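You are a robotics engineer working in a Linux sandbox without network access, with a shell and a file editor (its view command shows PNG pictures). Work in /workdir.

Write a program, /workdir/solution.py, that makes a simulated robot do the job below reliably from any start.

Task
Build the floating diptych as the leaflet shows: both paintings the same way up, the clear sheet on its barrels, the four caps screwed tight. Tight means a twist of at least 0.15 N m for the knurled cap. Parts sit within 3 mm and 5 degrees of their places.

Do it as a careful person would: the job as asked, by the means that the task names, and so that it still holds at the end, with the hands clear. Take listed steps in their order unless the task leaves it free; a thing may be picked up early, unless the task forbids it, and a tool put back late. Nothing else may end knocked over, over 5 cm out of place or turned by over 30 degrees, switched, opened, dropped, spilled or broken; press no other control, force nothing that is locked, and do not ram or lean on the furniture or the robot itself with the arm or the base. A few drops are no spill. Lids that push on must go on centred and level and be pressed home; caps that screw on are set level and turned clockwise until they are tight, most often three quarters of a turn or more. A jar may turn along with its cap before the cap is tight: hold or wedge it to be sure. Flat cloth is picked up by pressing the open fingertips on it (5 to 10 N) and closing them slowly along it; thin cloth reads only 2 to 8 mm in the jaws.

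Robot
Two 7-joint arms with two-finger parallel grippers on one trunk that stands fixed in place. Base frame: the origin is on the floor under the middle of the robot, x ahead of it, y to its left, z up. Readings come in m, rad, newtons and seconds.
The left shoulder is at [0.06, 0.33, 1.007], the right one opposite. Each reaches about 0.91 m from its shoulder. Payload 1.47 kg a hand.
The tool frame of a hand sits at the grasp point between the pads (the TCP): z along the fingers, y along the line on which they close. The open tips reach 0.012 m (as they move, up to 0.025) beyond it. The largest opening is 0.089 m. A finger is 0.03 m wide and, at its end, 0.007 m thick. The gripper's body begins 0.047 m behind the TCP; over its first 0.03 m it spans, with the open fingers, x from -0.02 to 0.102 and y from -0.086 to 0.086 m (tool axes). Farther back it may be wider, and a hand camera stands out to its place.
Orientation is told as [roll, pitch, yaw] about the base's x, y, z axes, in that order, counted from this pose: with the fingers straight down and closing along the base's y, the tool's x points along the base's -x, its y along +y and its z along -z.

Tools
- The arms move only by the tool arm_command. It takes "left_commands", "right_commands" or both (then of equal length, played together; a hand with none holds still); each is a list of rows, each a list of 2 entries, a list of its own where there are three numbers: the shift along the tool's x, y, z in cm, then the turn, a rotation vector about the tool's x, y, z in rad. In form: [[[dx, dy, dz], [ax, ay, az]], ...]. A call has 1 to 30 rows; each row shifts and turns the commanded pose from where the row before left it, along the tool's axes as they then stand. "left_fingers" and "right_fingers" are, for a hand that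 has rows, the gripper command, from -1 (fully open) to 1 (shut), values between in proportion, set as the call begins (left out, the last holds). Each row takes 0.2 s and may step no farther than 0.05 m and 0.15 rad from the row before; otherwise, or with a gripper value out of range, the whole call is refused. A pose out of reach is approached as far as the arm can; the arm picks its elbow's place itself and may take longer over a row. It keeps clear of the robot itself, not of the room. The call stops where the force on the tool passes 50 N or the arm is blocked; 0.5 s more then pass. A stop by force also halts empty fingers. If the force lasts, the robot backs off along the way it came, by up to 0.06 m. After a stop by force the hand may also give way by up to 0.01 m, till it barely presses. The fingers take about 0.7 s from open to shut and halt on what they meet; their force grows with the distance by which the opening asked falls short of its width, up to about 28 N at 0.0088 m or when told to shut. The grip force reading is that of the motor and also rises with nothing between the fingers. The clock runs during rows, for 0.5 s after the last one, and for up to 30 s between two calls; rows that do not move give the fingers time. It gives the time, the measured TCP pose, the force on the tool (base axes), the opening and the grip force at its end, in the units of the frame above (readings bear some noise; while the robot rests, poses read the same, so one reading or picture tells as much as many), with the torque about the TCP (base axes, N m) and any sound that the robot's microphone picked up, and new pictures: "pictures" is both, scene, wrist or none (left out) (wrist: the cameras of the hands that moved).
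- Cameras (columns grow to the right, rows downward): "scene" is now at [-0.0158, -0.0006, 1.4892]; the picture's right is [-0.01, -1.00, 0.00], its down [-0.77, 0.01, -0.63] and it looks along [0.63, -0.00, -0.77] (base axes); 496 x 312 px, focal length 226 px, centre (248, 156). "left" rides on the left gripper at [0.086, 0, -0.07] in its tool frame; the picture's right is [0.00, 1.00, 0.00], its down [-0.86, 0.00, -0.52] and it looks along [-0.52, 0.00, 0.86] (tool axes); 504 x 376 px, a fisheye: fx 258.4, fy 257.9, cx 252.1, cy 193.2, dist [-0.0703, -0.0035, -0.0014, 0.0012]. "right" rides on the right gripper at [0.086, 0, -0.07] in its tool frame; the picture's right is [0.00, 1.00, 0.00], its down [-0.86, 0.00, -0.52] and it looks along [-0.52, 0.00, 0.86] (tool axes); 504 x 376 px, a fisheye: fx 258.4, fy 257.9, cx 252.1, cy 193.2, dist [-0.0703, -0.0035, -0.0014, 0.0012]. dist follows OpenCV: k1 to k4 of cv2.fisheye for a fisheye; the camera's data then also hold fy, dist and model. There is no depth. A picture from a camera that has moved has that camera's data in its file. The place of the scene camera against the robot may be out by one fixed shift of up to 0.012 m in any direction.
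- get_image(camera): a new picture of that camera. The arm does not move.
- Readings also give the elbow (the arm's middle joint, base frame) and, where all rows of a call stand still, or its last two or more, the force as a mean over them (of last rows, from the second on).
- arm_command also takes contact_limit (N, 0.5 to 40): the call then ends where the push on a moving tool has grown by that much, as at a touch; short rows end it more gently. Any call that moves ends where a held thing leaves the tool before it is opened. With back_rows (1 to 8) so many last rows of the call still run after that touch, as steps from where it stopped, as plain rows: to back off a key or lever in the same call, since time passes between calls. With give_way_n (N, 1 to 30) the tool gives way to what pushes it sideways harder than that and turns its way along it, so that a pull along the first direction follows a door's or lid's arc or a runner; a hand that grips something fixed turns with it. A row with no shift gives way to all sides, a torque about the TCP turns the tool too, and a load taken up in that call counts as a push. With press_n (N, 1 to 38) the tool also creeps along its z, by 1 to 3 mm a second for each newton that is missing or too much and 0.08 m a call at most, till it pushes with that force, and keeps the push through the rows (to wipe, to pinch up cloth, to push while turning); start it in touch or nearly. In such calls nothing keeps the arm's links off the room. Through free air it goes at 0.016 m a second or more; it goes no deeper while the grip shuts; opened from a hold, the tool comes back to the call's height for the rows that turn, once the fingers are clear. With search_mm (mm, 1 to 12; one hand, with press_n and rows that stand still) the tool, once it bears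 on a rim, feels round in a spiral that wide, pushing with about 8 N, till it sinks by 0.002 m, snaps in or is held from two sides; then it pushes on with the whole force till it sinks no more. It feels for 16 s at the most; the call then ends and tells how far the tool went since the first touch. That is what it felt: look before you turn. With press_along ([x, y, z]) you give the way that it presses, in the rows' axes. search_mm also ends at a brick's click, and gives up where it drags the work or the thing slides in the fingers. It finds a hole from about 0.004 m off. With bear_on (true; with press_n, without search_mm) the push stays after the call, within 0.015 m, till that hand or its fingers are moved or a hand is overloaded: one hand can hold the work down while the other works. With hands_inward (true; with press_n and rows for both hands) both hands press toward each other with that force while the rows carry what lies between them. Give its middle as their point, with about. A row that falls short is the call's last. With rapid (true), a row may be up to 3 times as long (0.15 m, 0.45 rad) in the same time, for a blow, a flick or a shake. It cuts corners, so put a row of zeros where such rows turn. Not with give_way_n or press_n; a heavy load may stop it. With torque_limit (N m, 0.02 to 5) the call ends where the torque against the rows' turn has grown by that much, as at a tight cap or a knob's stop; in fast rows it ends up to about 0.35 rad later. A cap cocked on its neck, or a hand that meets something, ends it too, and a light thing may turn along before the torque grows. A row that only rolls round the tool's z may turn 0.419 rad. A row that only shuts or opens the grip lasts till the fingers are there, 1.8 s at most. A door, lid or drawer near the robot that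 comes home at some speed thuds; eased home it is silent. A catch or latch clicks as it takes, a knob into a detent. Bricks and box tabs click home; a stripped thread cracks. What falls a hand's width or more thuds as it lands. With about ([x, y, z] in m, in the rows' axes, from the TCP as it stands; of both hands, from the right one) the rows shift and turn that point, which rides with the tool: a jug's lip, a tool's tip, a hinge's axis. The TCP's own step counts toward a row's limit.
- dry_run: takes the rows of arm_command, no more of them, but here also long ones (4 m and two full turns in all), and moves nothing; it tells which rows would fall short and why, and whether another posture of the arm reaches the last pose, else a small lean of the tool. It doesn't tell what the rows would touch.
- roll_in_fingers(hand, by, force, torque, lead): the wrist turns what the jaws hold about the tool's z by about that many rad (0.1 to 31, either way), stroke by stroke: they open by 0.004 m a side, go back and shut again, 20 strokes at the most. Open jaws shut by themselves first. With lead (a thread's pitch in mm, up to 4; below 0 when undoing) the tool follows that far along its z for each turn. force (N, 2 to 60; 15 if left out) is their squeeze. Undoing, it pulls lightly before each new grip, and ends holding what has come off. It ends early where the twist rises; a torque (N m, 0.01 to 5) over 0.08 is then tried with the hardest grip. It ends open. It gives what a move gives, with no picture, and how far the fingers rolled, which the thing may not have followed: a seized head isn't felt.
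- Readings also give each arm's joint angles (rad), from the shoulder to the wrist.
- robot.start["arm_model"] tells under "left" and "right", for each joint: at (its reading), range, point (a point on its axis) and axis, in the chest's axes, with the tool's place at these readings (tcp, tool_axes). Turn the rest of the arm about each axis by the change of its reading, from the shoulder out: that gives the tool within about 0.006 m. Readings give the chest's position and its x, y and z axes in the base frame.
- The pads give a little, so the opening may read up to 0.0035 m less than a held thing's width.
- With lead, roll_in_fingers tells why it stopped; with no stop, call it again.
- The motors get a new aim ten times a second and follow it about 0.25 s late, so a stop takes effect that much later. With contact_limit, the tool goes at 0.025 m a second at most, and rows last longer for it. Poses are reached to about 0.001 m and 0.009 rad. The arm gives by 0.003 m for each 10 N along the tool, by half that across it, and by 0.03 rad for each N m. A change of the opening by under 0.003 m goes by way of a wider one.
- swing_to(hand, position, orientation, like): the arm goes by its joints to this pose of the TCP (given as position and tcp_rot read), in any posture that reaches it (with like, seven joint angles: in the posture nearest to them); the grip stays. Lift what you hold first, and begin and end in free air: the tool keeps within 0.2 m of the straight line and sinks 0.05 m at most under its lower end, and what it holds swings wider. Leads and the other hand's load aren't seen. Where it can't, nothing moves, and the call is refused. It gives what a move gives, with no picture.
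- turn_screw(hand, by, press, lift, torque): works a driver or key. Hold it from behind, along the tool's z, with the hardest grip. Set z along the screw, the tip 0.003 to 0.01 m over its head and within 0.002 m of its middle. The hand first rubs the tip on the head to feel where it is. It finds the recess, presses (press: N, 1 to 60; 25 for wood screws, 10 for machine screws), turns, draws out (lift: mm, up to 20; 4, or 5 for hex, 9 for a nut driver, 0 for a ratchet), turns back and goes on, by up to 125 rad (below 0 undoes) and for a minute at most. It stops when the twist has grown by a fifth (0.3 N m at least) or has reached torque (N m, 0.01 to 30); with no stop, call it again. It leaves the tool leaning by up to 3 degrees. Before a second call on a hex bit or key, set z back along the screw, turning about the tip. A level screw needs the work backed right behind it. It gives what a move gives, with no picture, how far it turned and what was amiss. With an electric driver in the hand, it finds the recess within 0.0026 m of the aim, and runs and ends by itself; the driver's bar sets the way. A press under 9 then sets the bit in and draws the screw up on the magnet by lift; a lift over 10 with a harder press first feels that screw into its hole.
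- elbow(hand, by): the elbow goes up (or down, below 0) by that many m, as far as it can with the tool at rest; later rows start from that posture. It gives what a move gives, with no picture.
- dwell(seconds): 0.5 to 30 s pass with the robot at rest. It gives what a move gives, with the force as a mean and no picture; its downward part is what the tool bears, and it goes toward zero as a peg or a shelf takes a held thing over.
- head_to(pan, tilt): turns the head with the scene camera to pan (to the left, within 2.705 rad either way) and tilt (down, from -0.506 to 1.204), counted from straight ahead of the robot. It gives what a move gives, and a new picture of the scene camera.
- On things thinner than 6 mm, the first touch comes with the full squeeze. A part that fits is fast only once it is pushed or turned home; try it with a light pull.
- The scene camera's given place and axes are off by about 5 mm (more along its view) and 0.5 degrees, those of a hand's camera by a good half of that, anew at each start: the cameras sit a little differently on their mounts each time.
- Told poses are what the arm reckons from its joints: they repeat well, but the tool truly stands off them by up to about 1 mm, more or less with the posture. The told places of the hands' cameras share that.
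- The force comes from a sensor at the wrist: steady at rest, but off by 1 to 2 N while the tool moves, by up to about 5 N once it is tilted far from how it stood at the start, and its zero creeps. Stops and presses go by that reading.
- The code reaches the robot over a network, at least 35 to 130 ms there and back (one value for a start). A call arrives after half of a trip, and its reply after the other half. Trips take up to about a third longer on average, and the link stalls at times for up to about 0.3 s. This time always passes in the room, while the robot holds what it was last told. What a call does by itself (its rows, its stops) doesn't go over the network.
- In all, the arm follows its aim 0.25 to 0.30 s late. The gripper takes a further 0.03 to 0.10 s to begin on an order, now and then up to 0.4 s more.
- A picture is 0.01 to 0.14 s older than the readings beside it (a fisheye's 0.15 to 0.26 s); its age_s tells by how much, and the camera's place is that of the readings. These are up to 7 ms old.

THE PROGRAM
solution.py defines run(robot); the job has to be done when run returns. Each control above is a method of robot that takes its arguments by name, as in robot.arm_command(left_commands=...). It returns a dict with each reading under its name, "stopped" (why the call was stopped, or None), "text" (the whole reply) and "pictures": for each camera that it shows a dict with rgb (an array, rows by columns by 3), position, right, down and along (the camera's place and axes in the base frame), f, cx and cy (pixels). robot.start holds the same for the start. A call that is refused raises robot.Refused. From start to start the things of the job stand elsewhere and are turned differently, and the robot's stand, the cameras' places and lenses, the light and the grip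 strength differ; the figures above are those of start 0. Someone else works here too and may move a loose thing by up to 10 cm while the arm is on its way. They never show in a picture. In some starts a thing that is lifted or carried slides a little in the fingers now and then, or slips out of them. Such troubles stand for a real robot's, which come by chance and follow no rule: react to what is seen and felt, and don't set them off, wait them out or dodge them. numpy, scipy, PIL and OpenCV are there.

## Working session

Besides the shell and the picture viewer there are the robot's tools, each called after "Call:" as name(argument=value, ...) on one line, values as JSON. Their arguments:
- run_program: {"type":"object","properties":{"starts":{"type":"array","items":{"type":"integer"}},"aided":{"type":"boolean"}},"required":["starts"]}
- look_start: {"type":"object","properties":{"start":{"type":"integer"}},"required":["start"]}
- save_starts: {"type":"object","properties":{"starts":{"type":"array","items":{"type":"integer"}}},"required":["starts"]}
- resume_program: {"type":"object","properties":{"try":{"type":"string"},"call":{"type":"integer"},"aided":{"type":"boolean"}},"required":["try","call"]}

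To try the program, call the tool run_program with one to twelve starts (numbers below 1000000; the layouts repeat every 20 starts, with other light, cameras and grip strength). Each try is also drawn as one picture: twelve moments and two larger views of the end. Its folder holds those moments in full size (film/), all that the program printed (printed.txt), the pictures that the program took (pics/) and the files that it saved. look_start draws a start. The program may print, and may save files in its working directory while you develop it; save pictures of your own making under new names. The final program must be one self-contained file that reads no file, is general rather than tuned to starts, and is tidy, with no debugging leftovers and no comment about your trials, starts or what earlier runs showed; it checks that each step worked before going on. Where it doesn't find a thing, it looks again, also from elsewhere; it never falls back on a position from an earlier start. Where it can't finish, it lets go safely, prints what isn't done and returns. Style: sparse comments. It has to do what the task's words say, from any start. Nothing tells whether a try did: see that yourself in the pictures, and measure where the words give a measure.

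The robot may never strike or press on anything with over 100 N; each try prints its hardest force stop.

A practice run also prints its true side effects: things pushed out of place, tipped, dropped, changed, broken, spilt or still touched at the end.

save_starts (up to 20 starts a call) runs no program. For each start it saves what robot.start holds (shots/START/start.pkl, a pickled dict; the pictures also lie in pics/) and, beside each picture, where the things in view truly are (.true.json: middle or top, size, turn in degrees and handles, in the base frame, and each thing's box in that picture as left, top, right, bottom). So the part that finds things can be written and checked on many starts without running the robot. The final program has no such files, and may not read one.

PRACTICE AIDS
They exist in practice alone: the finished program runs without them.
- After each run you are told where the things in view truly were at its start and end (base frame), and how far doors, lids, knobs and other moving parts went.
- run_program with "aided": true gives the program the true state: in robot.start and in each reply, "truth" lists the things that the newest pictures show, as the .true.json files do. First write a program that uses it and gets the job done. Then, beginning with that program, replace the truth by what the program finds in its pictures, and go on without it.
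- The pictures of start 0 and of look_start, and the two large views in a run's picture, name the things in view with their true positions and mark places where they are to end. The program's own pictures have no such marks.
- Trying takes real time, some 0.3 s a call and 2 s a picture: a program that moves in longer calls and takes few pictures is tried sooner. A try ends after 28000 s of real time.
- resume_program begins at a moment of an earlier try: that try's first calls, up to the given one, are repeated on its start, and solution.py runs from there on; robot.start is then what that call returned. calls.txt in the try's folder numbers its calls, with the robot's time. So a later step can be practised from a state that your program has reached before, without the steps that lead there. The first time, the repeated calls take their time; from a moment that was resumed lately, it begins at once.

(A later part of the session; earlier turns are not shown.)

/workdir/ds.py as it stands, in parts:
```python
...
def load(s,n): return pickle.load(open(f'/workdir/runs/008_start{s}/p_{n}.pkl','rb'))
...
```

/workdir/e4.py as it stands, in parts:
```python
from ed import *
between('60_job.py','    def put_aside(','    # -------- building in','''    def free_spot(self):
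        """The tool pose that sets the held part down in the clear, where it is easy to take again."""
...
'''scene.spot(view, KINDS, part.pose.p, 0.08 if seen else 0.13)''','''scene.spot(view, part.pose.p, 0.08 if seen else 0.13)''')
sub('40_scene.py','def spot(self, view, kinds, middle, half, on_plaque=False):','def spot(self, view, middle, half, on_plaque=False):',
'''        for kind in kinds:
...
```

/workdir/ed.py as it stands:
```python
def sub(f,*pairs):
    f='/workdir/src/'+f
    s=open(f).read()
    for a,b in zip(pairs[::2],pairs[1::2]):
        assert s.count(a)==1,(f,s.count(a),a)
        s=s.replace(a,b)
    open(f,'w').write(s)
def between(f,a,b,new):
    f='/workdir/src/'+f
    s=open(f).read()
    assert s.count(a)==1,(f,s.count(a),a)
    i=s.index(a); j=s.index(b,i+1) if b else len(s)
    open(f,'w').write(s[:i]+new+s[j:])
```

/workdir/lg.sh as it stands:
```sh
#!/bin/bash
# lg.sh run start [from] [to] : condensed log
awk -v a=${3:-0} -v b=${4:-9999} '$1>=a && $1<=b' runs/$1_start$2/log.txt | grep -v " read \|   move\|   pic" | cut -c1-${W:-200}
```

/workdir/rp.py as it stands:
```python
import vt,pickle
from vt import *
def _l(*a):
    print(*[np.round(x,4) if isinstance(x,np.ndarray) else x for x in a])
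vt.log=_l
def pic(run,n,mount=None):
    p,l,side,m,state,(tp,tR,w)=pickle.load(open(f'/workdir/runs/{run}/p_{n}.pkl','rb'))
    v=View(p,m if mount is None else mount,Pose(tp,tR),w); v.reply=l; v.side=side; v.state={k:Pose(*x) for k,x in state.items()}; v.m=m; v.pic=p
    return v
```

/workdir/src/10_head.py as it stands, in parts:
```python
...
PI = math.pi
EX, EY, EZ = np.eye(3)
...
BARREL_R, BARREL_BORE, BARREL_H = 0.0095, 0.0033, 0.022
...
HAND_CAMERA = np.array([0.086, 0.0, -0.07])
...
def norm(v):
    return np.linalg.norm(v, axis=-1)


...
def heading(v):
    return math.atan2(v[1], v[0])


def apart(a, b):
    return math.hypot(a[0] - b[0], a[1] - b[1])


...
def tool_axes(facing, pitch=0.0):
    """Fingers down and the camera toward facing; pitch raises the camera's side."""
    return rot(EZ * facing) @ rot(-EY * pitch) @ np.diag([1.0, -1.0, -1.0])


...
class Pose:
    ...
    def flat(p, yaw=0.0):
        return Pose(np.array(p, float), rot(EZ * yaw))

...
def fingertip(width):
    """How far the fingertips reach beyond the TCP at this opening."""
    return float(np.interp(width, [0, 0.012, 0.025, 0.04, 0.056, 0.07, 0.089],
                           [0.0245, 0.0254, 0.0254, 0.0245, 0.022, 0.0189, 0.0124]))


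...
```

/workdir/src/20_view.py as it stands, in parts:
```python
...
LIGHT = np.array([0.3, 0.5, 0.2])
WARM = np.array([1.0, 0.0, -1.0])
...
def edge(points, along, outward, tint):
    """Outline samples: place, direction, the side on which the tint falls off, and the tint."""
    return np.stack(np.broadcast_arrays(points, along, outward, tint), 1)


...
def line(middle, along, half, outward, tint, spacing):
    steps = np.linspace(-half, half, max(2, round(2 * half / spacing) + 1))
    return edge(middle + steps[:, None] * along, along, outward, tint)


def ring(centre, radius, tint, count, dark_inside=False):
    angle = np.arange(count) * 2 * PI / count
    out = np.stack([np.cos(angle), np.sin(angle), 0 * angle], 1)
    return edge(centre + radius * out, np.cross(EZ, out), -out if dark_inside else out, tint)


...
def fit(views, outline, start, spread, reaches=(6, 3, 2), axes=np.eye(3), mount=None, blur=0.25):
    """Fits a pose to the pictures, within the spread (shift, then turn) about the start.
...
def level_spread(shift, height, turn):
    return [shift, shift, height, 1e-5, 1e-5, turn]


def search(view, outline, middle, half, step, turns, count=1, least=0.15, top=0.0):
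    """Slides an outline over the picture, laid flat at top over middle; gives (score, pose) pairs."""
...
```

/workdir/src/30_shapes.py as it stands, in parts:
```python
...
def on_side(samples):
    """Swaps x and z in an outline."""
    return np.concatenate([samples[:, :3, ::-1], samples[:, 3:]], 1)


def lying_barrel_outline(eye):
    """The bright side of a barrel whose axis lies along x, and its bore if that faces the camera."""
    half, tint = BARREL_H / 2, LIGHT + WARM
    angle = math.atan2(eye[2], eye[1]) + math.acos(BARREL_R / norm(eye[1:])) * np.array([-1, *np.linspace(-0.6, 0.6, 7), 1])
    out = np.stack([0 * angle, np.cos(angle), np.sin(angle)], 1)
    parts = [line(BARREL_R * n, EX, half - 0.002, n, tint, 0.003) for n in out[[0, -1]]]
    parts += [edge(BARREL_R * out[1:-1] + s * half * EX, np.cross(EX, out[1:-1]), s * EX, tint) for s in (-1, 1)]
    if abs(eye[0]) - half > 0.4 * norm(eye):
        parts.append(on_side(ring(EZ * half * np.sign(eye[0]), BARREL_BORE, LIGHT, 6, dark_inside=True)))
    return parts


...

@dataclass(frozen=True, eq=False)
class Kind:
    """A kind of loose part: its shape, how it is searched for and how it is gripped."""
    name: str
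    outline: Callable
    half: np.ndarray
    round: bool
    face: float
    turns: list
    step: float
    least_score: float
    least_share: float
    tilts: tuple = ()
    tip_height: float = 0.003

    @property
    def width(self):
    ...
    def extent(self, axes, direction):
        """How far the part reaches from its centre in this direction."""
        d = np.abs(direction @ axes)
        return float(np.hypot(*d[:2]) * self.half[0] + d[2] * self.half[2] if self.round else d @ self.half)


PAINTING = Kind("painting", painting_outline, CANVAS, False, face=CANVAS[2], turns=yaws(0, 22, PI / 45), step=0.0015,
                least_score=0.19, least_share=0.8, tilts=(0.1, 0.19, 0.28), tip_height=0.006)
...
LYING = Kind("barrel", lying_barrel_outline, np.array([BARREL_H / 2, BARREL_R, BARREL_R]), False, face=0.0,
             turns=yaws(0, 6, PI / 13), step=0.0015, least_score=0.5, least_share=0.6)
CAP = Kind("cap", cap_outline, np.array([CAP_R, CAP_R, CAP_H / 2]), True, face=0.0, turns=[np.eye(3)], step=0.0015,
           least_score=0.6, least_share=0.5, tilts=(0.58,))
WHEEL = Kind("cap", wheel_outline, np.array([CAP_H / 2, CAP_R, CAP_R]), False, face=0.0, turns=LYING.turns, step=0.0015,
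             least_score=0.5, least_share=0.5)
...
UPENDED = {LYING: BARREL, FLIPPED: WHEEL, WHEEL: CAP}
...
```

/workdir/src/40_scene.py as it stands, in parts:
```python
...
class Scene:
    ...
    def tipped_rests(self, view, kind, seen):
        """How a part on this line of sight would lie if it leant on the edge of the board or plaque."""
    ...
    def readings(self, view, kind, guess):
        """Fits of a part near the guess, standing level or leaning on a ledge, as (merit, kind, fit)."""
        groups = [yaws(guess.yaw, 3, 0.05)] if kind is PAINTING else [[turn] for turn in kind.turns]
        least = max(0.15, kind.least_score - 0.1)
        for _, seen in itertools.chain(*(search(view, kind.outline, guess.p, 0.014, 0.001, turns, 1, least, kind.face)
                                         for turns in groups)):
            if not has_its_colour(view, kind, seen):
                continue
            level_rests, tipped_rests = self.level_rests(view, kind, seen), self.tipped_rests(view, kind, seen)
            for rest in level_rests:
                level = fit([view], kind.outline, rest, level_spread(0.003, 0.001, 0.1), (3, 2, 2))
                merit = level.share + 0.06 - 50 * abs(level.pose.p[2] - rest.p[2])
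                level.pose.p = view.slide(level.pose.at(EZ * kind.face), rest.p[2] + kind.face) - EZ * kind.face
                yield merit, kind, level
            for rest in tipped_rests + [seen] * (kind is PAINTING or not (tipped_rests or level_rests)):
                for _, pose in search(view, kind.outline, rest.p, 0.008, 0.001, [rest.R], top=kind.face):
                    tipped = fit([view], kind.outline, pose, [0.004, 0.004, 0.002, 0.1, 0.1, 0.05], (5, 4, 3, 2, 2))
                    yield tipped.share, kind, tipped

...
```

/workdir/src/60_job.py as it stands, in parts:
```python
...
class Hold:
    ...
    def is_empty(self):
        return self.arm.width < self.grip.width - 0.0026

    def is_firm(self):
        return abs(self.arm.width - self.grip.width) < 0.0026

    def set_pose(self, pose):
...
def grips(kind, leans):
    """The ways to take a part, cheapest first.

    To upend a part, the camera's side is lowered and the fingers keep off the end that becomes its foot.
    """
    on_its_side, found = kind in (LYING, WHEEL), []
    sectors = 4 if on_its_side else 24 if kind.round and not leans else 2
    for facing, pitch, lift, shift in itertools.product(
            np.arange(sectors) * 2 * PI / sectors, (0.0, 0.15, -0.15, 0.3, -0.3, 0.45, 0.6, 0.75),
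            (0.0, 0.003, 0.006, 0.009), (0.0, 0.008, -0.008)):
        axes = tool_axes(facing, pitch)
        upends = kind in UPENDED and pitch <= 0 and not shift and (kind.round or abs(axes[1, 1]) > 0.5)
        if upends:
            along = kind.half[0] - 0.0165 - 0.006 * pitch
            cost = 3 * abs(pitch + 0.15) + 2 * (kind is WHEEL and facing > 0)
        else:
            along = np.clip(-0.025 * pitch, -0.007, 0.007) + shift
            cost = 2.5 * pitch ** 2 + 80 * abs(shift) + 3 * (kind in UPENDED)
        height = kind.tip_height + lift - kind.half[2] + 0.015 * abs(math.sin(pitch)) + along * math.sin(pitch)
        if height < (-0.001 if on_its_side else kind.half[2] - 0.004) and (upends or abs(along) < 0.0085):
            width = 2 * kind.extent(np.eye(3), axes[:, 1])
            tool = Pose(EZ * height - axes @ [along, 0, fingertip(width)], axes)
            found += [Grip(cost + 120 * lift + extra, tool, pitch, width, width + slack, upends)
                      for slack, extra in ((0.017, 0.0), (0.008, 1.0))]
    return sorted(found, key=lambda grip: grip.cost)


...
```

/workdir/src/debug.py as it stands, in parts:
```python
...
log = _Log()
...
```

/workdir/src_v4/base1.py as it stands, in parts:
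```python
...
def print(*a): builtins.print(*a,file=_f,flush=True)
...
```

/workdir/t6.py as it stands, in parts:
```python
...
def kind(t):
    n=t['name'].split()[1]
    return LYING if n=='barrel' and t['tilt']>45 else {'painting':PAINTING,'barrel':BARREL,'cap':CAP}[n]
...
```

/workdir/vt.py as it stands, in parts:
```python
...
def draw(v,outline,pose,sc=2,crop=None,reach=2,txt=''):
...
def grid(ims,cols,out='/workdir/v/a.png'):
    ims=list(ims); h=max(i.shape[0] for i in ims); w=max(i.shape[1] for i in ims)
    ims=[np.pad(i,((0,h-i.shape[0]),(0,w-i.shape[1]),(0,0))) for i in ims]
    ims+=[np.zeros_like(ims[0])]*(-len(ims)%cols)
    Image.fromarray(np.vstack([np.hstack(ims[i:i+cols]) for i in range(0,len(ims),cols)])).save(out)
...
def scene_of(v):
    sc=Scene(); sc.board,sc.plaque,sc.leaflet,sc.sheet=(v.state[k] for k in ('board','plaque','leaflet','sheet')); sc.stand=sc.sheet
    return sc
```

```bash
cd /workdir && W=250 ./lg.sh 016 1034 | grep -v "examine\|plaque\|grip \|stud\|probe" | awk '/FAULT/ || /MISHAP/ || /survey/ || /  is / || /plan/' | sed -n 8,75p
```

```text
92 FAULT 1 0.019 0.99 [0.5188 -0.0100 0.8300]
92 MISHAP setting a barrel injected drop
96 plan barrel B [0.4698 -0.3366 0.7598] right 0.07 True lean/twist ([0.0388 -0.1449 0.0000] 0.3049) 0.036
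98   is barrel [0.4702 -0.3360 0.7598] -0 0
115 plan barrel B [0.7140 -0.2815 0.7508] right 0.02 True lean/twist ([-0.0000 0.0000 0.0000] -0.856) 0.036
117   is barrel [0.7141 -0.2810 0.7508] 0 0
131 plan barrel B [0.6415 -0.0204 0.7598] right 0.29 True lean/twist ([0.0000 -0.1500 0.0000] 2.625) 0.036
133   is barrel [0.6407 -0.0205 0.7598] 0 0
137 MISHAP setting a barrel the barrel can't be made out in the fingers
142 plan barrel B [0.5359 -0.1047 0.7598] right 0.02 True lean/twist ([0.0000 -0.0000 0.0000] -0.2642) 0.036
144   is barrel [0.5358 -0.1049 0.7598] -0 0
158 plan barrel L [0.5343 -0.0129 0.7763] right 3.62 False lean/twist ([-0.1471 0.0295 0.0000] 0.7403) 0.039
160   is barrel [0.5338 -0.0127 0.7763] -0.16 0
169 FAULT 2 0.022 0.37 [0.5355 -0.0654 0.8303]
169 MISHAP setting a barrel injected drop
175   is barrel [0.5387 -0.0607 0.7583] -0.83 0
185 survey ((bL [0.5400 -0.0623 0.7583] 0.19) (cC [0.4011 -0.3278 0.7558] 0.21) (cC [0.5990 -0.1707 0.7558] 0.18) (cC [0.3606 -0.2027 0.7558] 0.17) (cC [0.3259 -0.2517 0.7468] 0.05)) 15
185 plan barrel L [0.5400 -0.0623 0.7583] right 6.05 False lean/twist ([0.5752 0.4813 -0.0000] 2.054) 0.027
188   is barrel [0.5388 -0.0605 0.7583] -0.86 0
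206 survey ((bL [0.5339 -0.0629 0.7583] 0.1) (cC [0.3605 -0.2029 0.7558] 0.18) (cC [0.4015 -0.3273 0.7558] 0.14) (cC [0.6004 -0.1709 0.7558] 0.13) (cC [0.3367 -0.2593 0.7558] 0.1)) 9
206 plan barrel L [0.5339 -0.0629 0.7583] right 5.47 False lean/twist ([-0.0000 0.0000 0.0000] 0.4258) 0.027
209   is barrel [0.5383 -0.0609 0.7583] -0.79 0
219 survey ((bL [0.5966 -0.1693 0.7583] 0.25) (cC [0.4014 -0.3278 0.7558] 0.18) (cC [0.3601 -0.2031 0.7558] 0.17) (cC [0.3221 -0.2486 0.7468] 0.1) (cW [0.6114 -0.0303 0.7793] 0.04)) 13
219 plan barrel L [0.5966 -0.1693 0.7583] right 0.12 False lean/twist ([-0.1189 0.0915 0.0000] 0.5797) 0.036
221   is cap [0.5990 -0.1713 0.7558] -0.01 0
221 plan barrel L [0.2875 -0.0595 0.7493] right 0.01 False lean/twist ([-0.1353 0.0649 0.0000] 0.2241) 0.036
223 plan barrel L [0.5411 -0.0623 0.7583] right 6 False lean/twist ([0.6006 0.4493 -0.0000] 2.007) 0.027
225   is barrel [0.5378 -0.0614 0.7583] -0.79 0
238 survey ((bL [0.5297 -0.0692 0.7583] 0.12) (cC [0.3601 -0.2016 0.7558] 0.16) (cC [0.5988 -0.1700 0.7558] 0.13) (cC [0.4009 -0.3268 0.7558] 0.13) (cC [0.3362 -0.2591 0.7558] 0.09)) 8
238 plan barrel L [0.5297 -0.0692 0.7583] right 0.37 False lean/twist ([0.1343 -0.0668 0.0000] -2.488) 0.036
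240   is barrel [0.5382 -0.0626 0.7583] -0.81 0
240 plan barrel L [0.5382 -0.0626 0.7583] right 6.66 False lean/twist ([0.5431 0.5172 -0.0000] 2.109) 0.027
243   is barrel [0.5384 -0.0612 0.7583] -0.86 0
260 survey ((bL [0.5400 -0.0618 0.7583] 0.24) (cC [0.4014 -0.3279 0.7558] 0.2) (cC [0.5936 -0.1605 0.7558] 0.15) (cC [0.3597 -0.2030 0.7558] 0.14) (cC [0.3256 -0.2485 0.7468] 0.05)) 19
263   is barrel [0.5389 -0.0610 0.7583] -0.85 0
273 survey ((bL [0.5316 -0.0701 0.7583] 0.11) (cC [0.4004 -0.3273 0.7558] 0.17) (cC [0.3598 -0.2026 0.7558] 0.16) (cC [0.5993 -0.1706 0.7558] 0.13) (cC [0.3305 -0.2463 0.7468] 0.09)) 9
273 plan barrel L [0.5316 -0.0701 0.7583] right 0.4 False lean/twist ([0.1304 -0.0741 0.0000] -2.544) 0.036
275   is barrel [0.5385 -0.0615 0.7583] -0.81 0
285 survey ((bL [0.5375 -0.0596 0.7583] 0.12) (cC [0.4009 -0.3280 0.7558] 0.19) (cC [0.5978 -0.1700 0.7558] 0.14) (cC [0.3599 -0.2023 0.7558] 0.14) (cC [0.3254 -0.2490 0.7468] 0.07)) 15
287   is barrel [0.5388 -0.0608 0.7583] -0.83 0
306 survey ((bL [0.5341 -0.0654 0.7583] 0.1) (cC [0.5991 -0.1706 0.7558] 0.16) (cC [0.3601 -0.2026 0.7558] 0.16) (cC [0.4010 -0.3276 0.7558] 0.16) (cC [0.3312 -0.2454 0.7468] 0.08)) 13
306 MISHAP setting a barrel the barrel can't be made out
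306 plan barrel L [0.5341 -0.0654 0.7583] right 0.72 False lean/twist ([0.1285 -0.0773 0.0000] -2.577) 0.036
310   is barrel [0.5381 -0.0620 0.7583] -0.82 0
321 survey ((bL [0.5392 -0.0625 0.7583] 0.29) (cC [0.4017 -0.3282 0.7558] 0.19) (cC [0.3607 -0.2027 0.7558] 0.16) (cC [0.5989 -0.1706 0.7558] 0.15) (cC [0.3248 -0.2502 0.7468] 0.08)) 14
321 plan barrel L [0.5392 -0.0625 0.7583] right 6.05 False lean/twist ([0.5530 0.5066 -0.0000] 2.093) 0.027
323   is barrel [0.5378 -0.0618 0.7583] -0.78 0
335 survey ((bL [0.5337 -0.0627 0.7583] 0.1) (cC [0.3595 -0.2014 0.7558] 0.16) (cC [0.4006 -0.3271 0.7558] 0.12) (cC [0.5985 -0.1701 0.7558] 0.12) (cC [0.3306 -0.2434 0.7468] 0.09)) 8
335 plan barrel L [0.5337 -0.0627 0.7583] right 5.45 False lean/twist ([-0.0000 0.0000 0.0000] 0.4447) 0.027
337   is barrel [0.5385 -0.0610 0.7583] -0.8 0
352 survey ((bL [0.5405 -0.0621 0.7583] 0.13) (cC [0.4014 -0.3282 0.7558] 0.21) (cC [0.5991 -0.1696 0.7558] 0.17) (cC [0.3609 -0.2028 0.7558] 0.16) (cC [0.3261 -0.2503 0.7468] 0.07)) 15
355   is barrel [0.5387 -0.0613 0.7583] -0.82 0
365 survey ((bL [0.5332 -0.0651 0.7583] 0.11) (cC [0.4008 -0.3275 0.7558] 0.2) (cC [0.3597 -0.2021 0.7558] 0.14) (cC [0.5994 -0.1708 0.7558] 0.12) (cC [0.3298 -0.2449 0.7468] 0.07)) 10
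365 plan barrel L [0.5332 -0.0651 0.7583] right 1.61 False lean/twist ([0.1250 -0.0830 0.0000] -2.626) 0.027
367   is barrel [0.5389 -0.0606 0.7583] -0.71 0
377 survey ((bL [0.5411 -0.0618 0.7583] 0.21) (cC [0.4013 -0.3280 0.7558] 0.2) (cC [0.3605 -0.2031 0.7558] 0.18) (cC [0.5987 -0.1702 0.7558] 0.18) (cC [0.3268 -0.2504 0.7468] 0.05)) 14
377 plan barrel L [0.5411 -0.0618 0.7583] right 6.06 False lean/twist ([0.5975 0.4533 -0.0000] 2.012) 0.027
379   is barrel [0.5376 -0.0616 0.7583] -0.76 0
396 survey ((bB [0.5842 0.2568 0.7598] 0.12) (cC [0.5990 -0.1699 0.7558] 0.18) (cC [0.4007 -0.3277 0.7558] 0.16) (cC [0.3599 -0.2025 0.7558] 0.16) (cC [0.3307 -0.2474 0.7468] 0.09)) 11
396 plan barrel B [0.5842 0.2568 0.7598] right 6.3 True lean/twist ([0.4500 -0.0031 0.0000] 0.8275) 0.036
399 plan barrel L [0.5339 -0.0664 0.7583] right 0.53 False lean/twist ([0.1360 -0.0633 0.0000] -2.461) 0.036
402   is barrel [0.5380 -0.0619 0.7583] -0.79 0
412 survey ((bL [0.5401 -0.0622 0.7583] 0.24) (cC [0.4010 -0.3280 0.7558] 0.2) (cC [0.5985 -0.1704 0.7558] 0.19) (cC [0.3600 -0.2032 0.7558] 0.16) (cC [0.3230 -0.2478 0.7468] 0.08)) 15
412 plan barrel L [0.5401 -0.0622 0.7583] right 6.06 False lean/twist ([0.5656 0.4925 -0.0000] 2.071) 0.027
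415   is barrel [0.5388 -0.0608 0.7583] -0.84 0
428 survey ((bL [0.5315 -0.0698 0.7583] 0.06) (cC [0.5992 -0.1710 0.7558] 0.19) (cC [0.3599 -0.2018 0.7558] 0.17) (cC [0.3314 -0.2453 0.7468] 0.11) (cC [0.3999 -0.3280 0.7558] 0.1)) 8
428 MISHAP setting a barrel the barrel can't be made out
428 plan barrel L [0.5315 -0.0698 0.7583] left 1.26 False lean/twist ([0.1147 -0.0967 0.0000] -1.495) 0.036
```

```bash
cd /workdir && grep -n "pic" runs/016_start1020/log.txt | awk -F'[: ]+' '($2>=272 && $2<=340) || ($2>=570 && $2<=605)' | tr '\n' ';'; echo; W=420 ./lg.sh 016 1020 273 282 | grep examine; W=420 ./lg.sh 016 1020 300 306 | grep examine;  W=420 ./lg.sh 016 1020 570 645 | grep examine
```

```text
417:273    pic 58 right;422:276    pic 59 right;427:279    pic 60 right;430:282    pic 61 right;434:285    pic 62 right;439:288    pic 63 right;445:292    pic 64 left;451:297    pic 65 right;456:300    pic 66 right;462:303    pic 67 right;466:306    pic 68 right;470:309    pic 69 right;474:312    pic 70 right;479:315    pic 71 right;483:318    pic 72 right;488:321    pic 73 right;493:324    pic 74 right;499:327    pic 75 right;503:330    pic 76 right;508:333    pic 77 right;512:336    pic 78 right;517:339    pic 79 right;897:570    pic 126 right;902:573    pic 127 right;906:576    pic 128 right;908:579    pic 129 right;910:582    pic 130 right;912:585    pic 131 right;914:588    pic 132 right;917:592    pic 133 left;919:595    pic 134 left;936:599    pic 135 right;941:602    pic 136 right;946:605    pic 137 right;
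273 examine barrel ((L 0.63 0 0.59 20) (L 0.66 0 0.62 21) (L 0.53 0 0.47 16) (L 0.32 0 0.26 9) (L 0.4 0 0.36 10) (L 0.45 0 0.39 11) (L 0.74 0 0.68 19) (L 0.63 0 0.57 16) (L 0.63 0 0.57 16) (L 0.51 0 0.46 13) (L 0.48 0 0.43 12) (L 0.41 0 0.36 10) (L 0.5 0 0.44 15))
276 examine barrel ((B 0.36 0 0.3 12) (L 0.77 0 0.71 20) (L 0.8 0 0.75 21) (L 0.59 0 0.54 15) (L 0.44 0 0.39 11) (L 0.38 0 0.32 11) (L 0.41 0 0.35 12) (L 0.44 0 0.38 13) (L 0.5 0 0.44 15) (L 0.43 0 0.38 13) (L 0.44 0 0.38 13) (L 0.34 0 0.29 8) (L 0.41 0 0.36 10) (L 0.34 0 0.29 8))
279 examine barrel ((L 0.5 0 0.44 15) (L 0.53 0 0.47 16) (L 0.37 0 0.32 11) (L 0.4 0 0.35 12) (L 0.48 0 0.43 12) (L 0.45 0 0.39 11) (L 0.45 0 0.39 11) (L 0.63 0 0.57 16) (L 0.56 0 0.5 14) (L 0.34 0 0.29 8) (L 0.34 0 0.29 8) (L 0.52 0 0.46 13) (L 0.35 0 0.29 10))
282 examine barrel ()
300 examine barrel ((L 0.5 0 0.44 15) (L 0.52 0 0.47 16) (L 0.41 0 0.35 12) (L 0.52 0 0.46 13) (L 0.52 0 0.46 13) (L 0.26 0 0.21 6) (L 0.59 0 0.54 15) (L 0.63 0 0.57 16) (L 0.59 0 0.54 15) (L 0.41 0 0.36 10) (L 0.51 0 0.46 13) (L 0.41 0 0.35 12) (L 0.41 0 0.35 12))
303 examine barrel ((L 0.65 0 0.59 20) (L 0.65 0 0.59 20) (L 0.47 0 0.41 14) (L 0.37 0 0.32 11) (L 0.41 0 0.36 10) (L 0.4 0 0.36 10) (L 0.48 0 0.43 12) (L 0.63 0 0.57 16) (L 0.59 0 0.54 15) (L 0.41 0 0.36 10) (L 0.48 0 0.43 12) (L 0.47 0 0.41 14) (L 0.38 0 0.32 11))
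306 examine barrel ((L 0.52 0 0.47 16) (L 0.65 0 0.59 20) (L 0.41 0 0.35 12) (L 0.31 0 0.26 9) (L 0.34 0 0.29 8) (L 0.26 0 0.21 6) (L 0.31 0 0.25 7) (L 0.52 0 0.46 13) (L 0.63 0 0.57 16) (L 0.33 0 0.29 8) (L 0.33 0 0.29 8) (L 0.43 0 0.38 13) (L 0.31 0 0.26 9))
573 examine cap ((C 1.07 0.26 0.93 37) (W 0.39 0 0.35 14) (W 0.39 0 0.35 14) (W 0.4 0 0.35 14) (W 0.5 0.39 0.5 20) (W 0.36 0 0.3 12) (W 0.43 0 0.38 15) (W 0.45 0 0.4 16) (W 0.51 0 0.45 18) (W 0.52 0 0.47 19) (W 0.5 0 0.45 18) (W 0.38 0 0.33 13) (W 0.36 0 0.3 12) (W 0.35 0 0.3 12))
599 examine cap ((C 1.1 0.29 0.95 38) (W 0.35 0 0.3 12) (W 0.47 0.37 0.47 19) (W 0.55 0.56 0.55 22) (W 0.62 0.52 0.62 25) (W 0.38 0 0.33 13) (W 0.38 0 0.33 13) (W 0.39 0 0.35 14) (W 0.53 0 0.47 19) (W 0.53 0 0.47 19) (W 0.65 0.36 0.65 26) (W 0.65 0.43 0.65 26) (W 0.35 0 0.3 12) (W 0.6 0.48 0.6 24))
602 examine cap ((C 1.12 0.33 0.97 39) (W 0.44 0 0.4 16) (W 0.35 0 0.3 12) (W 0.45 0.44 0.45 18) (W 0.42 0 0.38 15) (W 0.57 0.39 0.57 23) (W 0.4 0 0.35 14) (W 0.46 0 0.4 16) (W 0.6 0 0.55 22) (W 0.55 0 0.5 20) (W 0.48 0 0.42 17) (W 0.65 0.39 0.65 26) (W 0.7 0.44 0.7 28) (W 0.68 0.47 0.68 27))
620 examine cap ((C 0.95 0.36 0.8 32) (W 0.37 0 0.33 13) (W 0.33 0 0.28 11) (W 0.36 0 0.3 12) (W 0.31 0 0.25 10) (W 0.33 0 0.28 11) (W 0.4 0 0.35 14) (W 0.51 0 0.47 19) (W 0.51 0 0.45 18) (W 0.53 0 0.47 19) (W 0.45 0 0.4 16) (W 0.7 0.45 0.7 28) (W 0.68 0.49 0.68 27) (W 0.35 0 0.3 12))
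623 examine cap ((C 1.15 0.32 1 40) (W 0.4 0 0.35 14) (W 0.55 0.39 0.55 22) (W 0.3 0 0.25 10) (W 0.35 0 0.3 12) (W 0.4 0 0.35 14) (W 0.45 0 0.4 16) (W 0.43 0 0.38 15) (W 0.51 0 0.45 18) (W 0.5 0 0.45 18) (W 0.48 0 0.42 17) (W 0.7 0.37 0.7 28) (W 0.36 0 0.3 12) (W 0.57 0.42 0.57 23))
641 examine cap ((C 1.15 0.54 1 40) (W 0.34 0 0.3 12) (W 0.35 0 0.3 12) (W 0.36 0 0.3 12) (W 0.36 0 0.3 12) (W 0.38 0 0.33 13) (W 0.48 0 0.42 17) (W 0.41 0 0.35 14) (W 0.46 0 0.4 16) (W 0.48 0 0.42 17) (W 0.57 0.37 0.57 23) (W 0.68 0.43 0.68 27) (W 0.62 0.47 0.62 25) (W 0.6 0.52 0.6 24))
644 examine cap ((C 1.15 0.35 1 40) (W 0.38 0 0.33 13) (W 0.4 0 0.35 14) (W 0.33 0 0.28 11) (W 0.39 0 0.35 14) (W 0.39 0 0.35 14) (W 0.45 0 0.4 16) (W 0.46 0 0.4 16) (W 0.51 0 0.45 18) (W 0.48 0 0.42 17) (W 0.53 0 0.47 19) (W 0.7 0.38 0.7 28) (W 0.65 0.41 0.65 26) (W 0.6 0.46 0.6 24))
```

```bash
cd /workdir && cat > t51.py <<'EOF'
from rp import *
vt.log=lambda *a:None
np.set_printoptions(precision=4,suppress=True)
ims=[]
for n in (58,59,60,66,67,79,127,135,136):
    v=pic('016_start1020',n); sc=scene_of(v)
    want=np.array([0.578,-0.188]) if n<100 else np.array([0.778,-0.256])
    ts=[t for t in v.reply['truth'] if apart(t['centre'],want)<0.03]
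    for t in ts: print(n,t['name'],np.round(t['centre'],4),t.get('yaw'),t.get('tilt'))
    t=ts[0]
    if n<100: ims.append(draw(v,lying_barrel_outline,Pose.flat(t['centre'],math.radians(t['yaw']-90)),4,40,txt=str(n)))
    else: ims.append(draw(v,None,Pose.flat(t['centre']),4,40,txt=str(n)))
print(sc.leaflet.p,sc.leaflet.yaw,sc.board.p,sc.board.yaw)
grid(ims,3)
EOF
python t51.py
```

```text
58 spacer barrel [ 0.577 -0.188  0.758] -164.0 90
59 spacer barrel [ 0.577 -0.188  0.758] -164.0 90
60 spacer barrel [ 0.577 -0.188  0.758] -164.0 90
66 spacer barrel [ 0.577 -0.188  0.758] -164.0 90
67 spacer barrel [ 0.577 -0.188  0.758] -164.0 90
79 spacer barrel [ 0.577 -0.188  0.758] -164.0 90
127 knurled cap [ 0.777 -0.256  0.753] -141.0 32
135 knurled cap [ 0.777 -0.256  0.753] -141.0 32
136 knurled cap [ 0.777 -0.256  0.753] -141.0 32
[0.8224 0.0171 0.7397] -0.10422396094715836 [0.6061 0.0214 0.7487] -0.0029471854025520266
```

View /workdir/v/a.png

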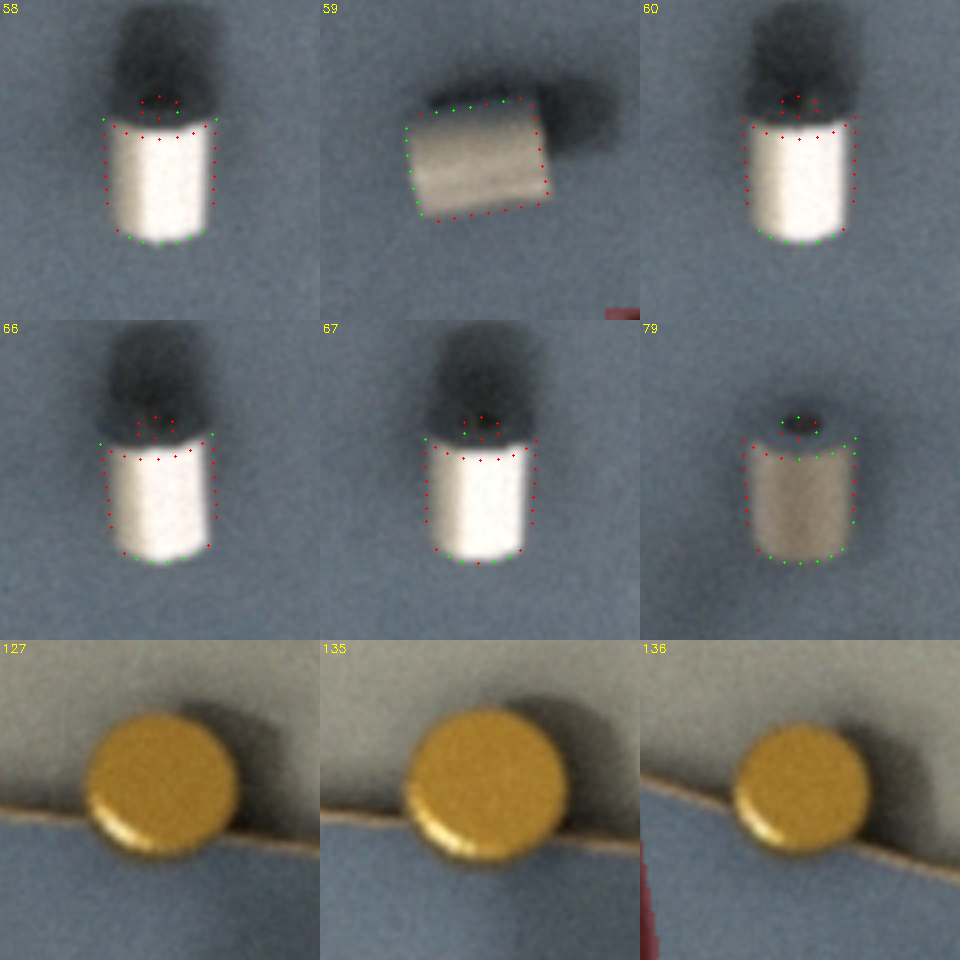

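```bash
cd /workdir && cat > t52.py <<'EOF'
from rp import *
import glob,re,pickle
vt.log=lambda *a:None
out=[]
for d in sorted(glob.glob('runs/01[2356]_start*')):
    run=d.split('/')[1]; last={}
    for f in sorted(glob.glob(d+'/p_*.pkl'),key=lambda f:int(re.findall(r'p_(\d+)',f)[0])):
        n=int(re.findall(r'p_(\d+)',f)[0])
        p,l,side,m,state,(tp,tR,w)=pickle.load(open(f,'rb'))
        if 'truth' not in l or 'board' not in state or not m.any(): continue
        eye=tp+tR@HAND_CAMERA
        for t in l['truth']:
            c=np.array(t['centre'])
            if t['name']=='spacer barrel' and 80<t['tilt']<100 and norm(c-eye)<0.25 and apart(c,tp)<0.06 and tp[2]-c[2]>0.04:
                key=(tuple(np.round(c,2)),round(heading(tR[:,0])*2))
                if last.get(key,0)>=1: continue
                last[key]=last.get(key,0)+1
                out.append((run,n,c,t['yaw']))
print(len(out)); pickle.dump(out,open('lying.pkl','wb'))
EOF
python t52.py; cat > t53.py <<'EOF'
from rp import *
vt.log=lambda *a:None
S=pickle.load(open('lying.pkl','rb'))
V=[(pic(r,n),c,y) for r,n,c,y in S]
def make(k,bore=True,ends=0.6):
    def o(eye):
        half, tint = BARREL_H / 2, LIGHT + WARM
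        angle = math.atan2(eye[2], eye[1]) + math.acos(BARREL_R / norm(eye[1:])) * np.array([-1, *np.linspace(-ends, ends, 7), 1])
        out = np.stack([0 * angle, np.cos(angle), np.sin(angle)], 1)
        parts = [line(k*BARREL_R * n, EX, half - 0.002, n, tint, 0.003) for n in out[[0, -1]]]
        parts += [edge(BARREL_R * out[1:-1] + s * half * EX, np.cross(EX, out[1:-1]), s * EX, tint) for s in (-1, 1)]
        if bore and abs(eye[0]) - half > 0.4 * norm(eye):
            parts.append(on_side(ring(EZ * half * np.sign(eye[0]), BARREL_BORE, LIGHT, 6, dark_inside=True)))
        return parts
    return o
for k in (1,0.95,0.91,0.87,0.83):
  for ends in (0.6,0.5):
    o=make(k,True,ends); R=[];Wg=[]
    for v,c,y in V:
        pose=Pose.flat(c,math.radians(y-90))
        R.append(fit([v],o,pose,level_spread(0.003,0.001,0.1),(3,2,2)).share)
        Wg.append(max(fit([v],o,pose@Pose.flat([0,0,0],a),level_spread(0.003,0.001,0.1),(3,2,2)).share for a in (PI/2,PI/2-0.25,PI/2+0.25)))
    R=np.array(R);Wg=np.array(Wg)
    print(k,ends,np.percentile(R,[0,10,25,50]),np.percentile(Wg,[50,90,100]),(R<Wg+0.05).sum())
EOF
python t53.py
```

```text
50
1 0.6 [0.5  0.64 0.71 0.75] [0.36 0.5  0.64] 0
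1 0.5 [0.56 0.67 0.74 0.75] [0.38 0.5  0.68] 0
0.95 0.6 [0.44 0.65 0.72 0.84] [0.38 0.47 0.64] 0
0.95 0.5 [0.56 0.68 0.75 0.84] [0.38 0.5  0.64] 0
0.91 0.6 [0.5  0.71 0.79 0.89] [0.39 0.5  0.64] 0
0.91 0.5 [0.56 0.75 0.79 0.89] [0.38 0.5  0.68] 0
0.87 0.6 [0.61 0.73 0.75 0.88] [0.36 0.46 0.61] 0
0.87 0.5 [0.59 0.75 0.79 0.88] [0.35 0.47 0.64] 0
0.83 0.6 [0.7  0.73 0.76 0.82] [0.36 0.46 0.61] 0
0.83 0.5 [0.71 0.75 0.79 0.84] [0.32 0.47 0.64] 0
```

```bash
cd /workdir && cp -r src src_v5 && python - <<'EOF'
from ed import *
sub('src/30_shapes.py','''    angle = math.atan2(eye[2], eye[1]) + math.acos(BARREL_R / norm(eye[1:])) * np.array([-1, *np.linspace(-0.6, 0.6, 7), 1])
''','''    shares = np.array([-1, *np.linspace(-0.5, 0.5, 7), 1])
    angle = math.atan2(eye[2], eye[1]) + math.acos(BARREL_R / norm(eye[1:])) * shares
''','''line(BARREL_R * n, EX''','''line(0.85 * BARREL_R * n, EX''')
EOF
cat > t54.py <<'EOF'
from rp import *
import glob,re,pickle
vt.log=lambda *a:None
out=[]
for d in sorted(glob.glob('runs/01[2356]_start*')):
    run=d.split('/')[1]; last={}
    for f in sorted(glob.glob(d+'/p_*.pkl'),key=lambda f:int(re.findall(r'p_(\d+)',f)[0])):
        n=int(re.findall(r'p_(\d+)',f)[0])
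        p,l,side,m,state,(tp,tR,w)=pickle.load(open(f,'rb'))
        if 'truth' not in l or 'board' not in state or not m.any(): continue
        eye=tp+tR@HAND_CAMERA
        for t in l['truth']:
            c=np.array(t['centre'])
            if t['name']=='knurled cap' and 5<t['tilt']<80 and norm(c-eye)<0.25 and apart(c,tp)<0.07 and tp[2]-c[2]>0.04:
                key=(tuple(np.round(c,2)),round(heading(tR[:,0])*2),round(tR[2,2],1))
                if last.get(key,0)>=1: continue
                last[key]=last.get(key,0)+1
                out.append((run,n,c,t['tilt']))
print(len(out))
for run,n,c,tilt in out:
    v=pic(run,n); sc=scene_of(v); row=[]
    seen=search(v,cap_outline,c,0.014,0.001,[np.eye(3)],1,0.4)
    if not seen: print(run,n,'none'); continue
    for rest in sc.tipped_rests(v,CAP,seen[0][1]):
        for _,pose in search(v,cap_outline,rest.p,0.008,0.001,[rest.R]):
            for pr,pz in ((0.1,0.002),(0.04,0.001),(0.02,0.001)):
                f=fit([v],cap_outline,pose,[0.004,0.004,pz,pr,pr,0.05],(5,4,3,2,2))
                row.append('%s %.2f %.2f'%(np.round((f.pose.p-c)*1000,1),f.pose.tilt,f.share))
    print(run[-4:],n,round(math.radians(tilt),2),' | '.join(row))
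EOF
python t54.py
```

```text
20
1020 47 0.56 [ 1.2 -0.  -1.2] 0.51 1.00 | [ 1.4 -0.1 -0.9] 0.55 1.00 | [ 1.4 -0.1 -1. ] 0.57 1.00
1020 48 0.56 [ 0.7  0.8 -1.2] 0.54 1.00 | [ 0.7  1.  -0.8] 0.56 1.00 | [ 0.7  1.  -0.7] 0.57 1.00
1020 110 0.58 [ 0.2  0.4 -1.1] 0.58 1.00 | [ 0.2  0.4 -0.8] 0.58 1.00 | [ 0.2  0.4 -0.8] 0.58 1.00
1020 111 0.58 [ 0.4  0.3 -0.6] 0.60 1.00 | [ 0.4  0.3 -0.6] 0.59 1.00 | [ 0.4  0.3 -0.6] 0.59 1.00
1020 136 0.56 [ 1.4  0.3 -1.8] 0.33 0.97 | [ 1.   0.1 -1.1] 0.53 0.80 | [ 0.8  0.  -0.9] 0.57 0.70
1020 150 0.56 [ 1.4  0.5 -1.8] 0.35 1.00 | [ 1.4  0.3 -1.3] 0.51 0.85 | [ 1.2  0.2 -1.3] 0.57 0.75
1020 181 0.56 [ 0.7  0.5 -1.4] 0.53 0.88 | [ 0.8  0.4 -0.8] 0.57 0.82 | [ 0.8  0.4 -0.8] 0.58 0.80
1020 194 0.56 [ 1.   0.2 -1.4] 0.41 0.88 | [ 1.   0.1 -0.9] 0.56 0.72 | [ 1.   0.1 -0.9] 0.58 0.72
1023 24 0.61 [ 0.4  0.4 -0.4] 0.58 1.00 | [ 0.4  0.4 -0.4] 0.58 1.00 | [ 0.4  0.4 -0.4] 0.58 1.00
1023 43 0.52 [-0.2 -0.7 -0.4] 0.48 0.97 | [-0.3 -1.   0.3] 0.53 0.97 | [-0.3 -1.   0.4] 0.56 0.97
1023 124 0.61 [-0.4 -1.4 -0.7] 0.40 0.82 | [-0.2 -1.3 -0.6] 0.56 0.78 | [-0.2 -1.2 -0.6] 0.57 0.75
1023 170 0.61 [0.3 0.9 0.2] 0.62 1.00 | [ 0.3  0.7 -0.2] 0.61 1.00 | [ 0.3  0.7 -0.3] 0.60 1.00
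1023 177 0.52 [0.1 0.6 0.2] 0.49 1.00 | [0.2 0.8 0.5] 0.52 1.00 | [0.2 0.9 0.7] 0.55 0.97
1029 16 0.49 [-0.5 -2.3  1.3] 0.35 1.00 | [-0.4 -2.2  0.8] 0.52 0.97 | [-0.4 -2.2  0.7] 0.57 0.95
1029 68 0.49 [-0.2 -1.1  0.9] 0.49 0.97 | [-0.3 -1.1  1.2] 0.53 1.00 | [-0.3 -1.1  1.2] 0.57 0.97
1029 69 0.49 [-0.3  0.5  1.6] 0.51 1.00 | [-0.3  0.4  1.3] 0.53 1.00 | [-0.3  0.5  1.4] 0.56 1.00
1029 77 0.56 [ 1.4 -0.5  1. ] 0.59 1.00 | [ 1.  -0.6  0.5] 0.58 1.00 | [ 1.1 -0.6  0.5] 0.58 1.00
016_start1034 179 none
1034 197 0.72 [-0.7  0.5 -2.2] 0.63 0.90 | [-0.7  0.5 -1.7] 0.59 0.90 | [-0.7  0.5 -1.7] 0.58 0.90
1034 198 0.72 [-0.4 -0.1 -1.5] 0.70 0.97 | [-0.4 -0.1 -1.6] 0.66 0.97 | [-0.5 -0.  -1.8] 0.61 0.95Traceback (most recent call last):
  File "<stdin>", line 2, in <module>
  File "/workdir/ed.py", line 3, in sub
    s=open(f).read()
      ~~~~^^^
FileNotFoundError: [Errno 2] No such file or directory: '/workdir/src/src/30_shapes.py'
```

```bash
cd /workdir && python - <<'EOF'
from ed import *
sub('30_shapes.py','''    angle = math.atan2(eye[2], eye[1]) + math.acos(BARREL_R / norm(eye[1:])) * np.array([-1, *np.linspace(-0.6, 0.6, 7), 1])
''','''    shares = np.array([-1, *np.linspace(-0.5, 0.5, 7), 1])
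    angle = math.atan2(eye[2], eye[1]) + math.acos(BARREL_R / norm(eye[1:])) * shares
''','''line(BARREL_R * n, EX''','''line(0.85 * BARREL_R * n, EX''')
sub('40_scene.py','''                    tipped = fit([view], kind.outline, pose, [0.004, 0.004, 0.002, 0.1, 0.1, 0.05], (5, 4, 3, 2, 2))
''','''                    spread = [0.004, 0.004, 0.0012, 0.05, 0.05, 0.05] if kind is CAP else [0.004, 0.004, 0.002, 0.1, 0.1, 0.05]
                    tipped = fit([view], kind.outline, pose, spread, (5, 4, 3, 2, 2))
''')
between('60_job.py','@dataclass\nclass Grip:','@dataclass\nclass Plan:','''@dataclass
class Grip:
    """A way to take a part; tool is the tool's pose in the part's frame.

    An askew grip takes it across its corners, and serves only to move it into the open.
    """
    cost: float
    tool: Pose
    pitch: float
    width: float
    opening: float
    upends: bool
    askew: bool


''')
sub('60_job.py','''        return abs(self.arm.width - self.grip.width) < 0.0026
''','''        return not self.is_empty() and (self.grip.askew or self.arm.width < self.grip.width + 0.0026)
''')
between('60_job.py','''    on_its_side, found = kind in (LYING, WHEEL), []''','''    return sorted(found, key=lambda grip: grip.cost)''','''    on_its_side, found = kind in (LYING, WHEEL), []
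    square = 6 if on_its_side else 1 if kind.round and not leans else 12
    for sector, pitch, lift, shift in itertools.product(
            range(0, 24, 12 if kind is PAINTING else 1), (0.0, 0.15, -0.15, 0.3, -0.3, 0.45, 0.6, 0.75),
            (0.0, 0.003, 0.006, 0.009), (0.0, 0.008, -0.008, 0.011, -0.011)):
        axes, askew = tool_axes(sector * PI / 12, pitch), sector % square > 0
        upends = kind in UPENDED and pitch <= 0 and not shift and not askew and (kind.round or sector % 12 == 0)
        if upends:
            along = kind.half[0] - 0.0165 - 0.006 * pitch
            cost = 3 * abs(pitch + 0.15) + 2 * (kind is WHEEL and sector > 0)
        else:
            along = np.clip(-0.025 * pitch, -0.007, 0.007) + shift
            cost = 2.5 * pitch ** 2 + 10000 * shift ** 2 + 3 * (kind in UPENDED) + 1.5 * askew
        height = kind.tip_height + lift - kind.half[2] + 0.015 * abs(math.sin(pitch)) + along * math.sin(pitch)
        if height < (-0.001 if on_its_side else kind.half[2] - 0.004) and (upends or abs(along) < 0.0115):
            span = 2 * kind.extent(np.eye(3), axes[:, 1])
            width = 2 * kind.half[:2].min() if askew else span
            tool = Pose(EZ * height - axes @ [along, 0, fingertip(span)], axes)
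            found += [Grip(cost + 120 * lift + extra, tool, pitch, width, span + slack, upends, askew)
                      for slack, extra in ((0.017, 0.0), (0.008, 1.0))]
''')
EOF
sed -n '/^def grips/,/^class Job/p' src/60_job.py; cat kin.py | head -30; W=200 ./lg.sh 016 1023 | grep -n "FAULT\|tumbled" | head; W=200 ./lg.sh 016 1024 | grep -n "FAULT\|tumbled" | head -5
```

```text
def grips(kind, leans):
    """The ways to take a part, cheapest first.

    To upend a part, the camera's side is lowered and the fingers keep off the end that becomes its foot.
    """
    on_its_side, found = kind in (LYING, WHEEL), []
    square = 6 if on_its_side else 1 if kind.round and not leans else 12
    for sector, pitch, lift, shift in itertools.product(
            range(0, 24, 12 if kind is PAINTING else 1), (0.0, 0.15, -0.15, 0.3, -0.3, 0.45, 0.6, 0.75),
            (0.0, 0.003, 0.006, 0.009), (0.0, 0.008, -0.008, 0.011, -0.011)):
        axes, askew = tool_axes(sector * PI / 12, pitch), sector % square > 0
        upends = kind in UPENDED and pitch <= 0 and not shift and not askew and (kind.round or sector % 12 == 0)
        if upends:
            along = kind.half[0] - 0.0165 - 0.006 * pitch
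            cost = 3 * abs(pitch + 0.15) + 2 * (kind is WHEEL and sector > 0)
        else:
            along = np.clip(-0.025 * pitch, -0.007, 0.007) + shift
            cost = 2.5 * pitch ** 2 + 10000 * shift ** 2 + 3 * (kind in UPENDED) + 1.5 * askew
        height = kind.tip_height + lift - kind.half[2] + 0.015 * abs(math.sin(pitch)) + along * math.sin(pitch)
        if height < (-0.001 if on_its_side else kind.half[2] - 0.004) and (upends or abs(along) < 0.0115):
            span = 2 * kind.extent(np.eye(3), axes[:, 1])
            width = 2 * kind.half[:2].min() if askew else span
            tool = Pose(EZ * height - axes @ [along, 0, fingertip(span)], axes)
            found += [Grip(cost + 120 * lift + extra, tool, pitch, width, span + slack, upends, askew)
                      for slack, extra in ((0.017, 0.0), (0.008, 1.0))]
    return sorted(found, key=lambda grip: grip.cost)


class Job:
import glob,sys,pickle
exec(compile(''.join(open(f).read() for f in sorted(glob.glob('/workdir/src/[1-7]0_*.py'))),'all','exec'))
np.set_printoptions(precision=2,suppress=True,linewidth=170)
def log(*a): pass
S=pickle.load(open('/workdir/shots/0/start.pkl','rb'))
class RB: start=S
def fk(side,q):
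    m=S['arm_model'][side]; T=Pose(np.array(S['chest position'],float),np.eye(3)); ax=[];pt=[]
    for a,p,x,qq in zip(m['at'],m['point'],m['axis'],q):
        p=np.array(p); x=unit(np.array(x)); ax.append(T.R@x); pt.append(T.at(p))
        R=rot(x*(qq-a)); T=T@Pose(p-R@p,R)
    return T@Pose(np.array(m['tcp']),np.array(m['tool_axes']).T),np.array(ax),np.array(pt)
def ik(side,q,goal,n=30):
    q=np.array(q,float)
    for _ in range(n):
        T,ax,pt=fk(side,q); e=np.r_[goal.p-T.p,0.3*rotvec(goal.R@T.R.T)]
        J=np.vstack([np.cross(ax,T.p-pt).T,0.3*ax.T])
        q+=J.T@np.linalg.solve(J@J.T+1e-5*np.eye(6),e)
    return q,norm(e),np.linalg.svd(J)[1].min()
def follow(arm,goal):
    q,_,_=ik(arm.side,[-arm.sign*arm.azimuth(arm.home),-0.3,0,2.1,0,1.3,0],arm.home)
    sm=9
    for p in arm.arc(arm.home,goal):
        q,e,s=ik(arm.side,q,p,8); sm=min(sm,s)
    return q,e,sm
if __name__=='__main__':
  arm=Arm(RB,'right',Scene())
  print(follow(arm,arm.home))
  for d in (0.35,0.45,0.55,0.65):
    for tw in (0,0.8,1.57,-1.57,2.2):
15:74 FAULT 1 0.056 0.13 [0.4295 -0.1254 0.8272]
19:79 tumbled [0.4282 -0.1236 0.7658] 0.23 1 102
24:92 FAULT 2 0.056 0.1 [0.4376 -0.0926 0.8340]
28:97 tumbled [0.3333 -0.0072 0.7558] 0.01 0.99 66
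30:100 tumbled [0.3856 -0.0561 0.7561] 0.19 0.43 53
33:103 tumbled [0.4153 -0.4472 0.7375] 0.52 0.44 51
39:162 tumbled [0.3845 -0.0541 0.7475] 0.35 0.43 53
42:165 tumbled [0.2635 -0.2293 0.7577] 0.57 0.59 60
46:183 tumbled [0.4039 -0.0899 0.7621] 0.08 0.56 57
48:186 tumbled [0.3870 -0.0546 0.7560] 0.36 0.41 51
15:75 FAULT 1 0.056 0.12 [0.4353 -0.0934 0.8270]
19:80 tumbled [0.4198 -0.0919 0.7546] 0.01 1 102
```

```bash
cd /workdir && cat > t55.py <<'EOF'
from rp import *
import glob,re,time
vt.log=lambda *a:None
np.set_printoptions(precision=3,suppress=True)
cases=[]
for d in sorted(glob.glob('runs/01[2356]_start*')):
    run=d.split('/')[1]; n=None; seen=set()
    for l in open(d+'/log.txt'):
        m=re.search(r'pic (\d+)',l)
        if m: n=int(m.group(1))
        if ' tumbled ' in l:
            v=pic(run,n)
            if 'truth' not in v.reply: continue
            ts=[t for t in v.reply['truth'] if 'painting' in t['name'] and apart(t['centre'],v.tool.p)<0.13 and not(t['tilt']==0 and t['yaw'] in range(-99,-80) and abs(t['centre'][2]-0.77)<0.002)]
            for t in ts:
                key=(t['name'],tuple(np.round(t['centre'],2)),tuple(np.round(v.tool.p*30)))
                if key in seen: continue
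                seen.add(key); cases.append((run,n,t))
print(len(cases)); pickle.dump(cases,open('tumb.pkl','wb'))
for run,n,t in cases: print(run,n,t['name'][:3],t['centre'],t['yaw'],t['tilt'])
EOF
python t55.py
```

```text
Traceback (most recent call last):
  File "/workdir/t55.py", line 8, in <module>
    for l in open(d+'/log.txt'):
             ~~~~^^^^^^^^^^^^^^
FileNotFoundError: [Errno 2] No such file or directory: 'runs/012_start58/log.txt'
```

```bash
cd /workdir && sed -i "s#glob.glob('runs/01\[2356\]_start\*')#glob.glob('runs/01[356]_start*')#" t55.py && ls -d runs/01[2-6]* | tr '\n' ' '; python t55.py
```

```text
runs/012_start58 runs/013_start58 runs/014_start41 runs/014_start42 runs/014_start52 runs/014_start59 runs/014_start60 runs/014_start63 runs/015_start1002 runs/015_start1006 runs/015_start1010 runs/015_start1016 runs/016_start1020 runs/016_start1023 runs/016_start1024 runs/016_start1027 runs/016_start1029 runs/016_start1032 runs/016_start1034 runs/016_start1038 Traceback (most recent call last):
  File "/workdir/t55.py", line 8, in <module>
    for l in open(d+'/log.txt'):
             ~~~~^^^^^^^^^^^^^^
FileNotFoundError: [Errno 2] No such file or directory: 'runs/013_start58/log.txt'
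```

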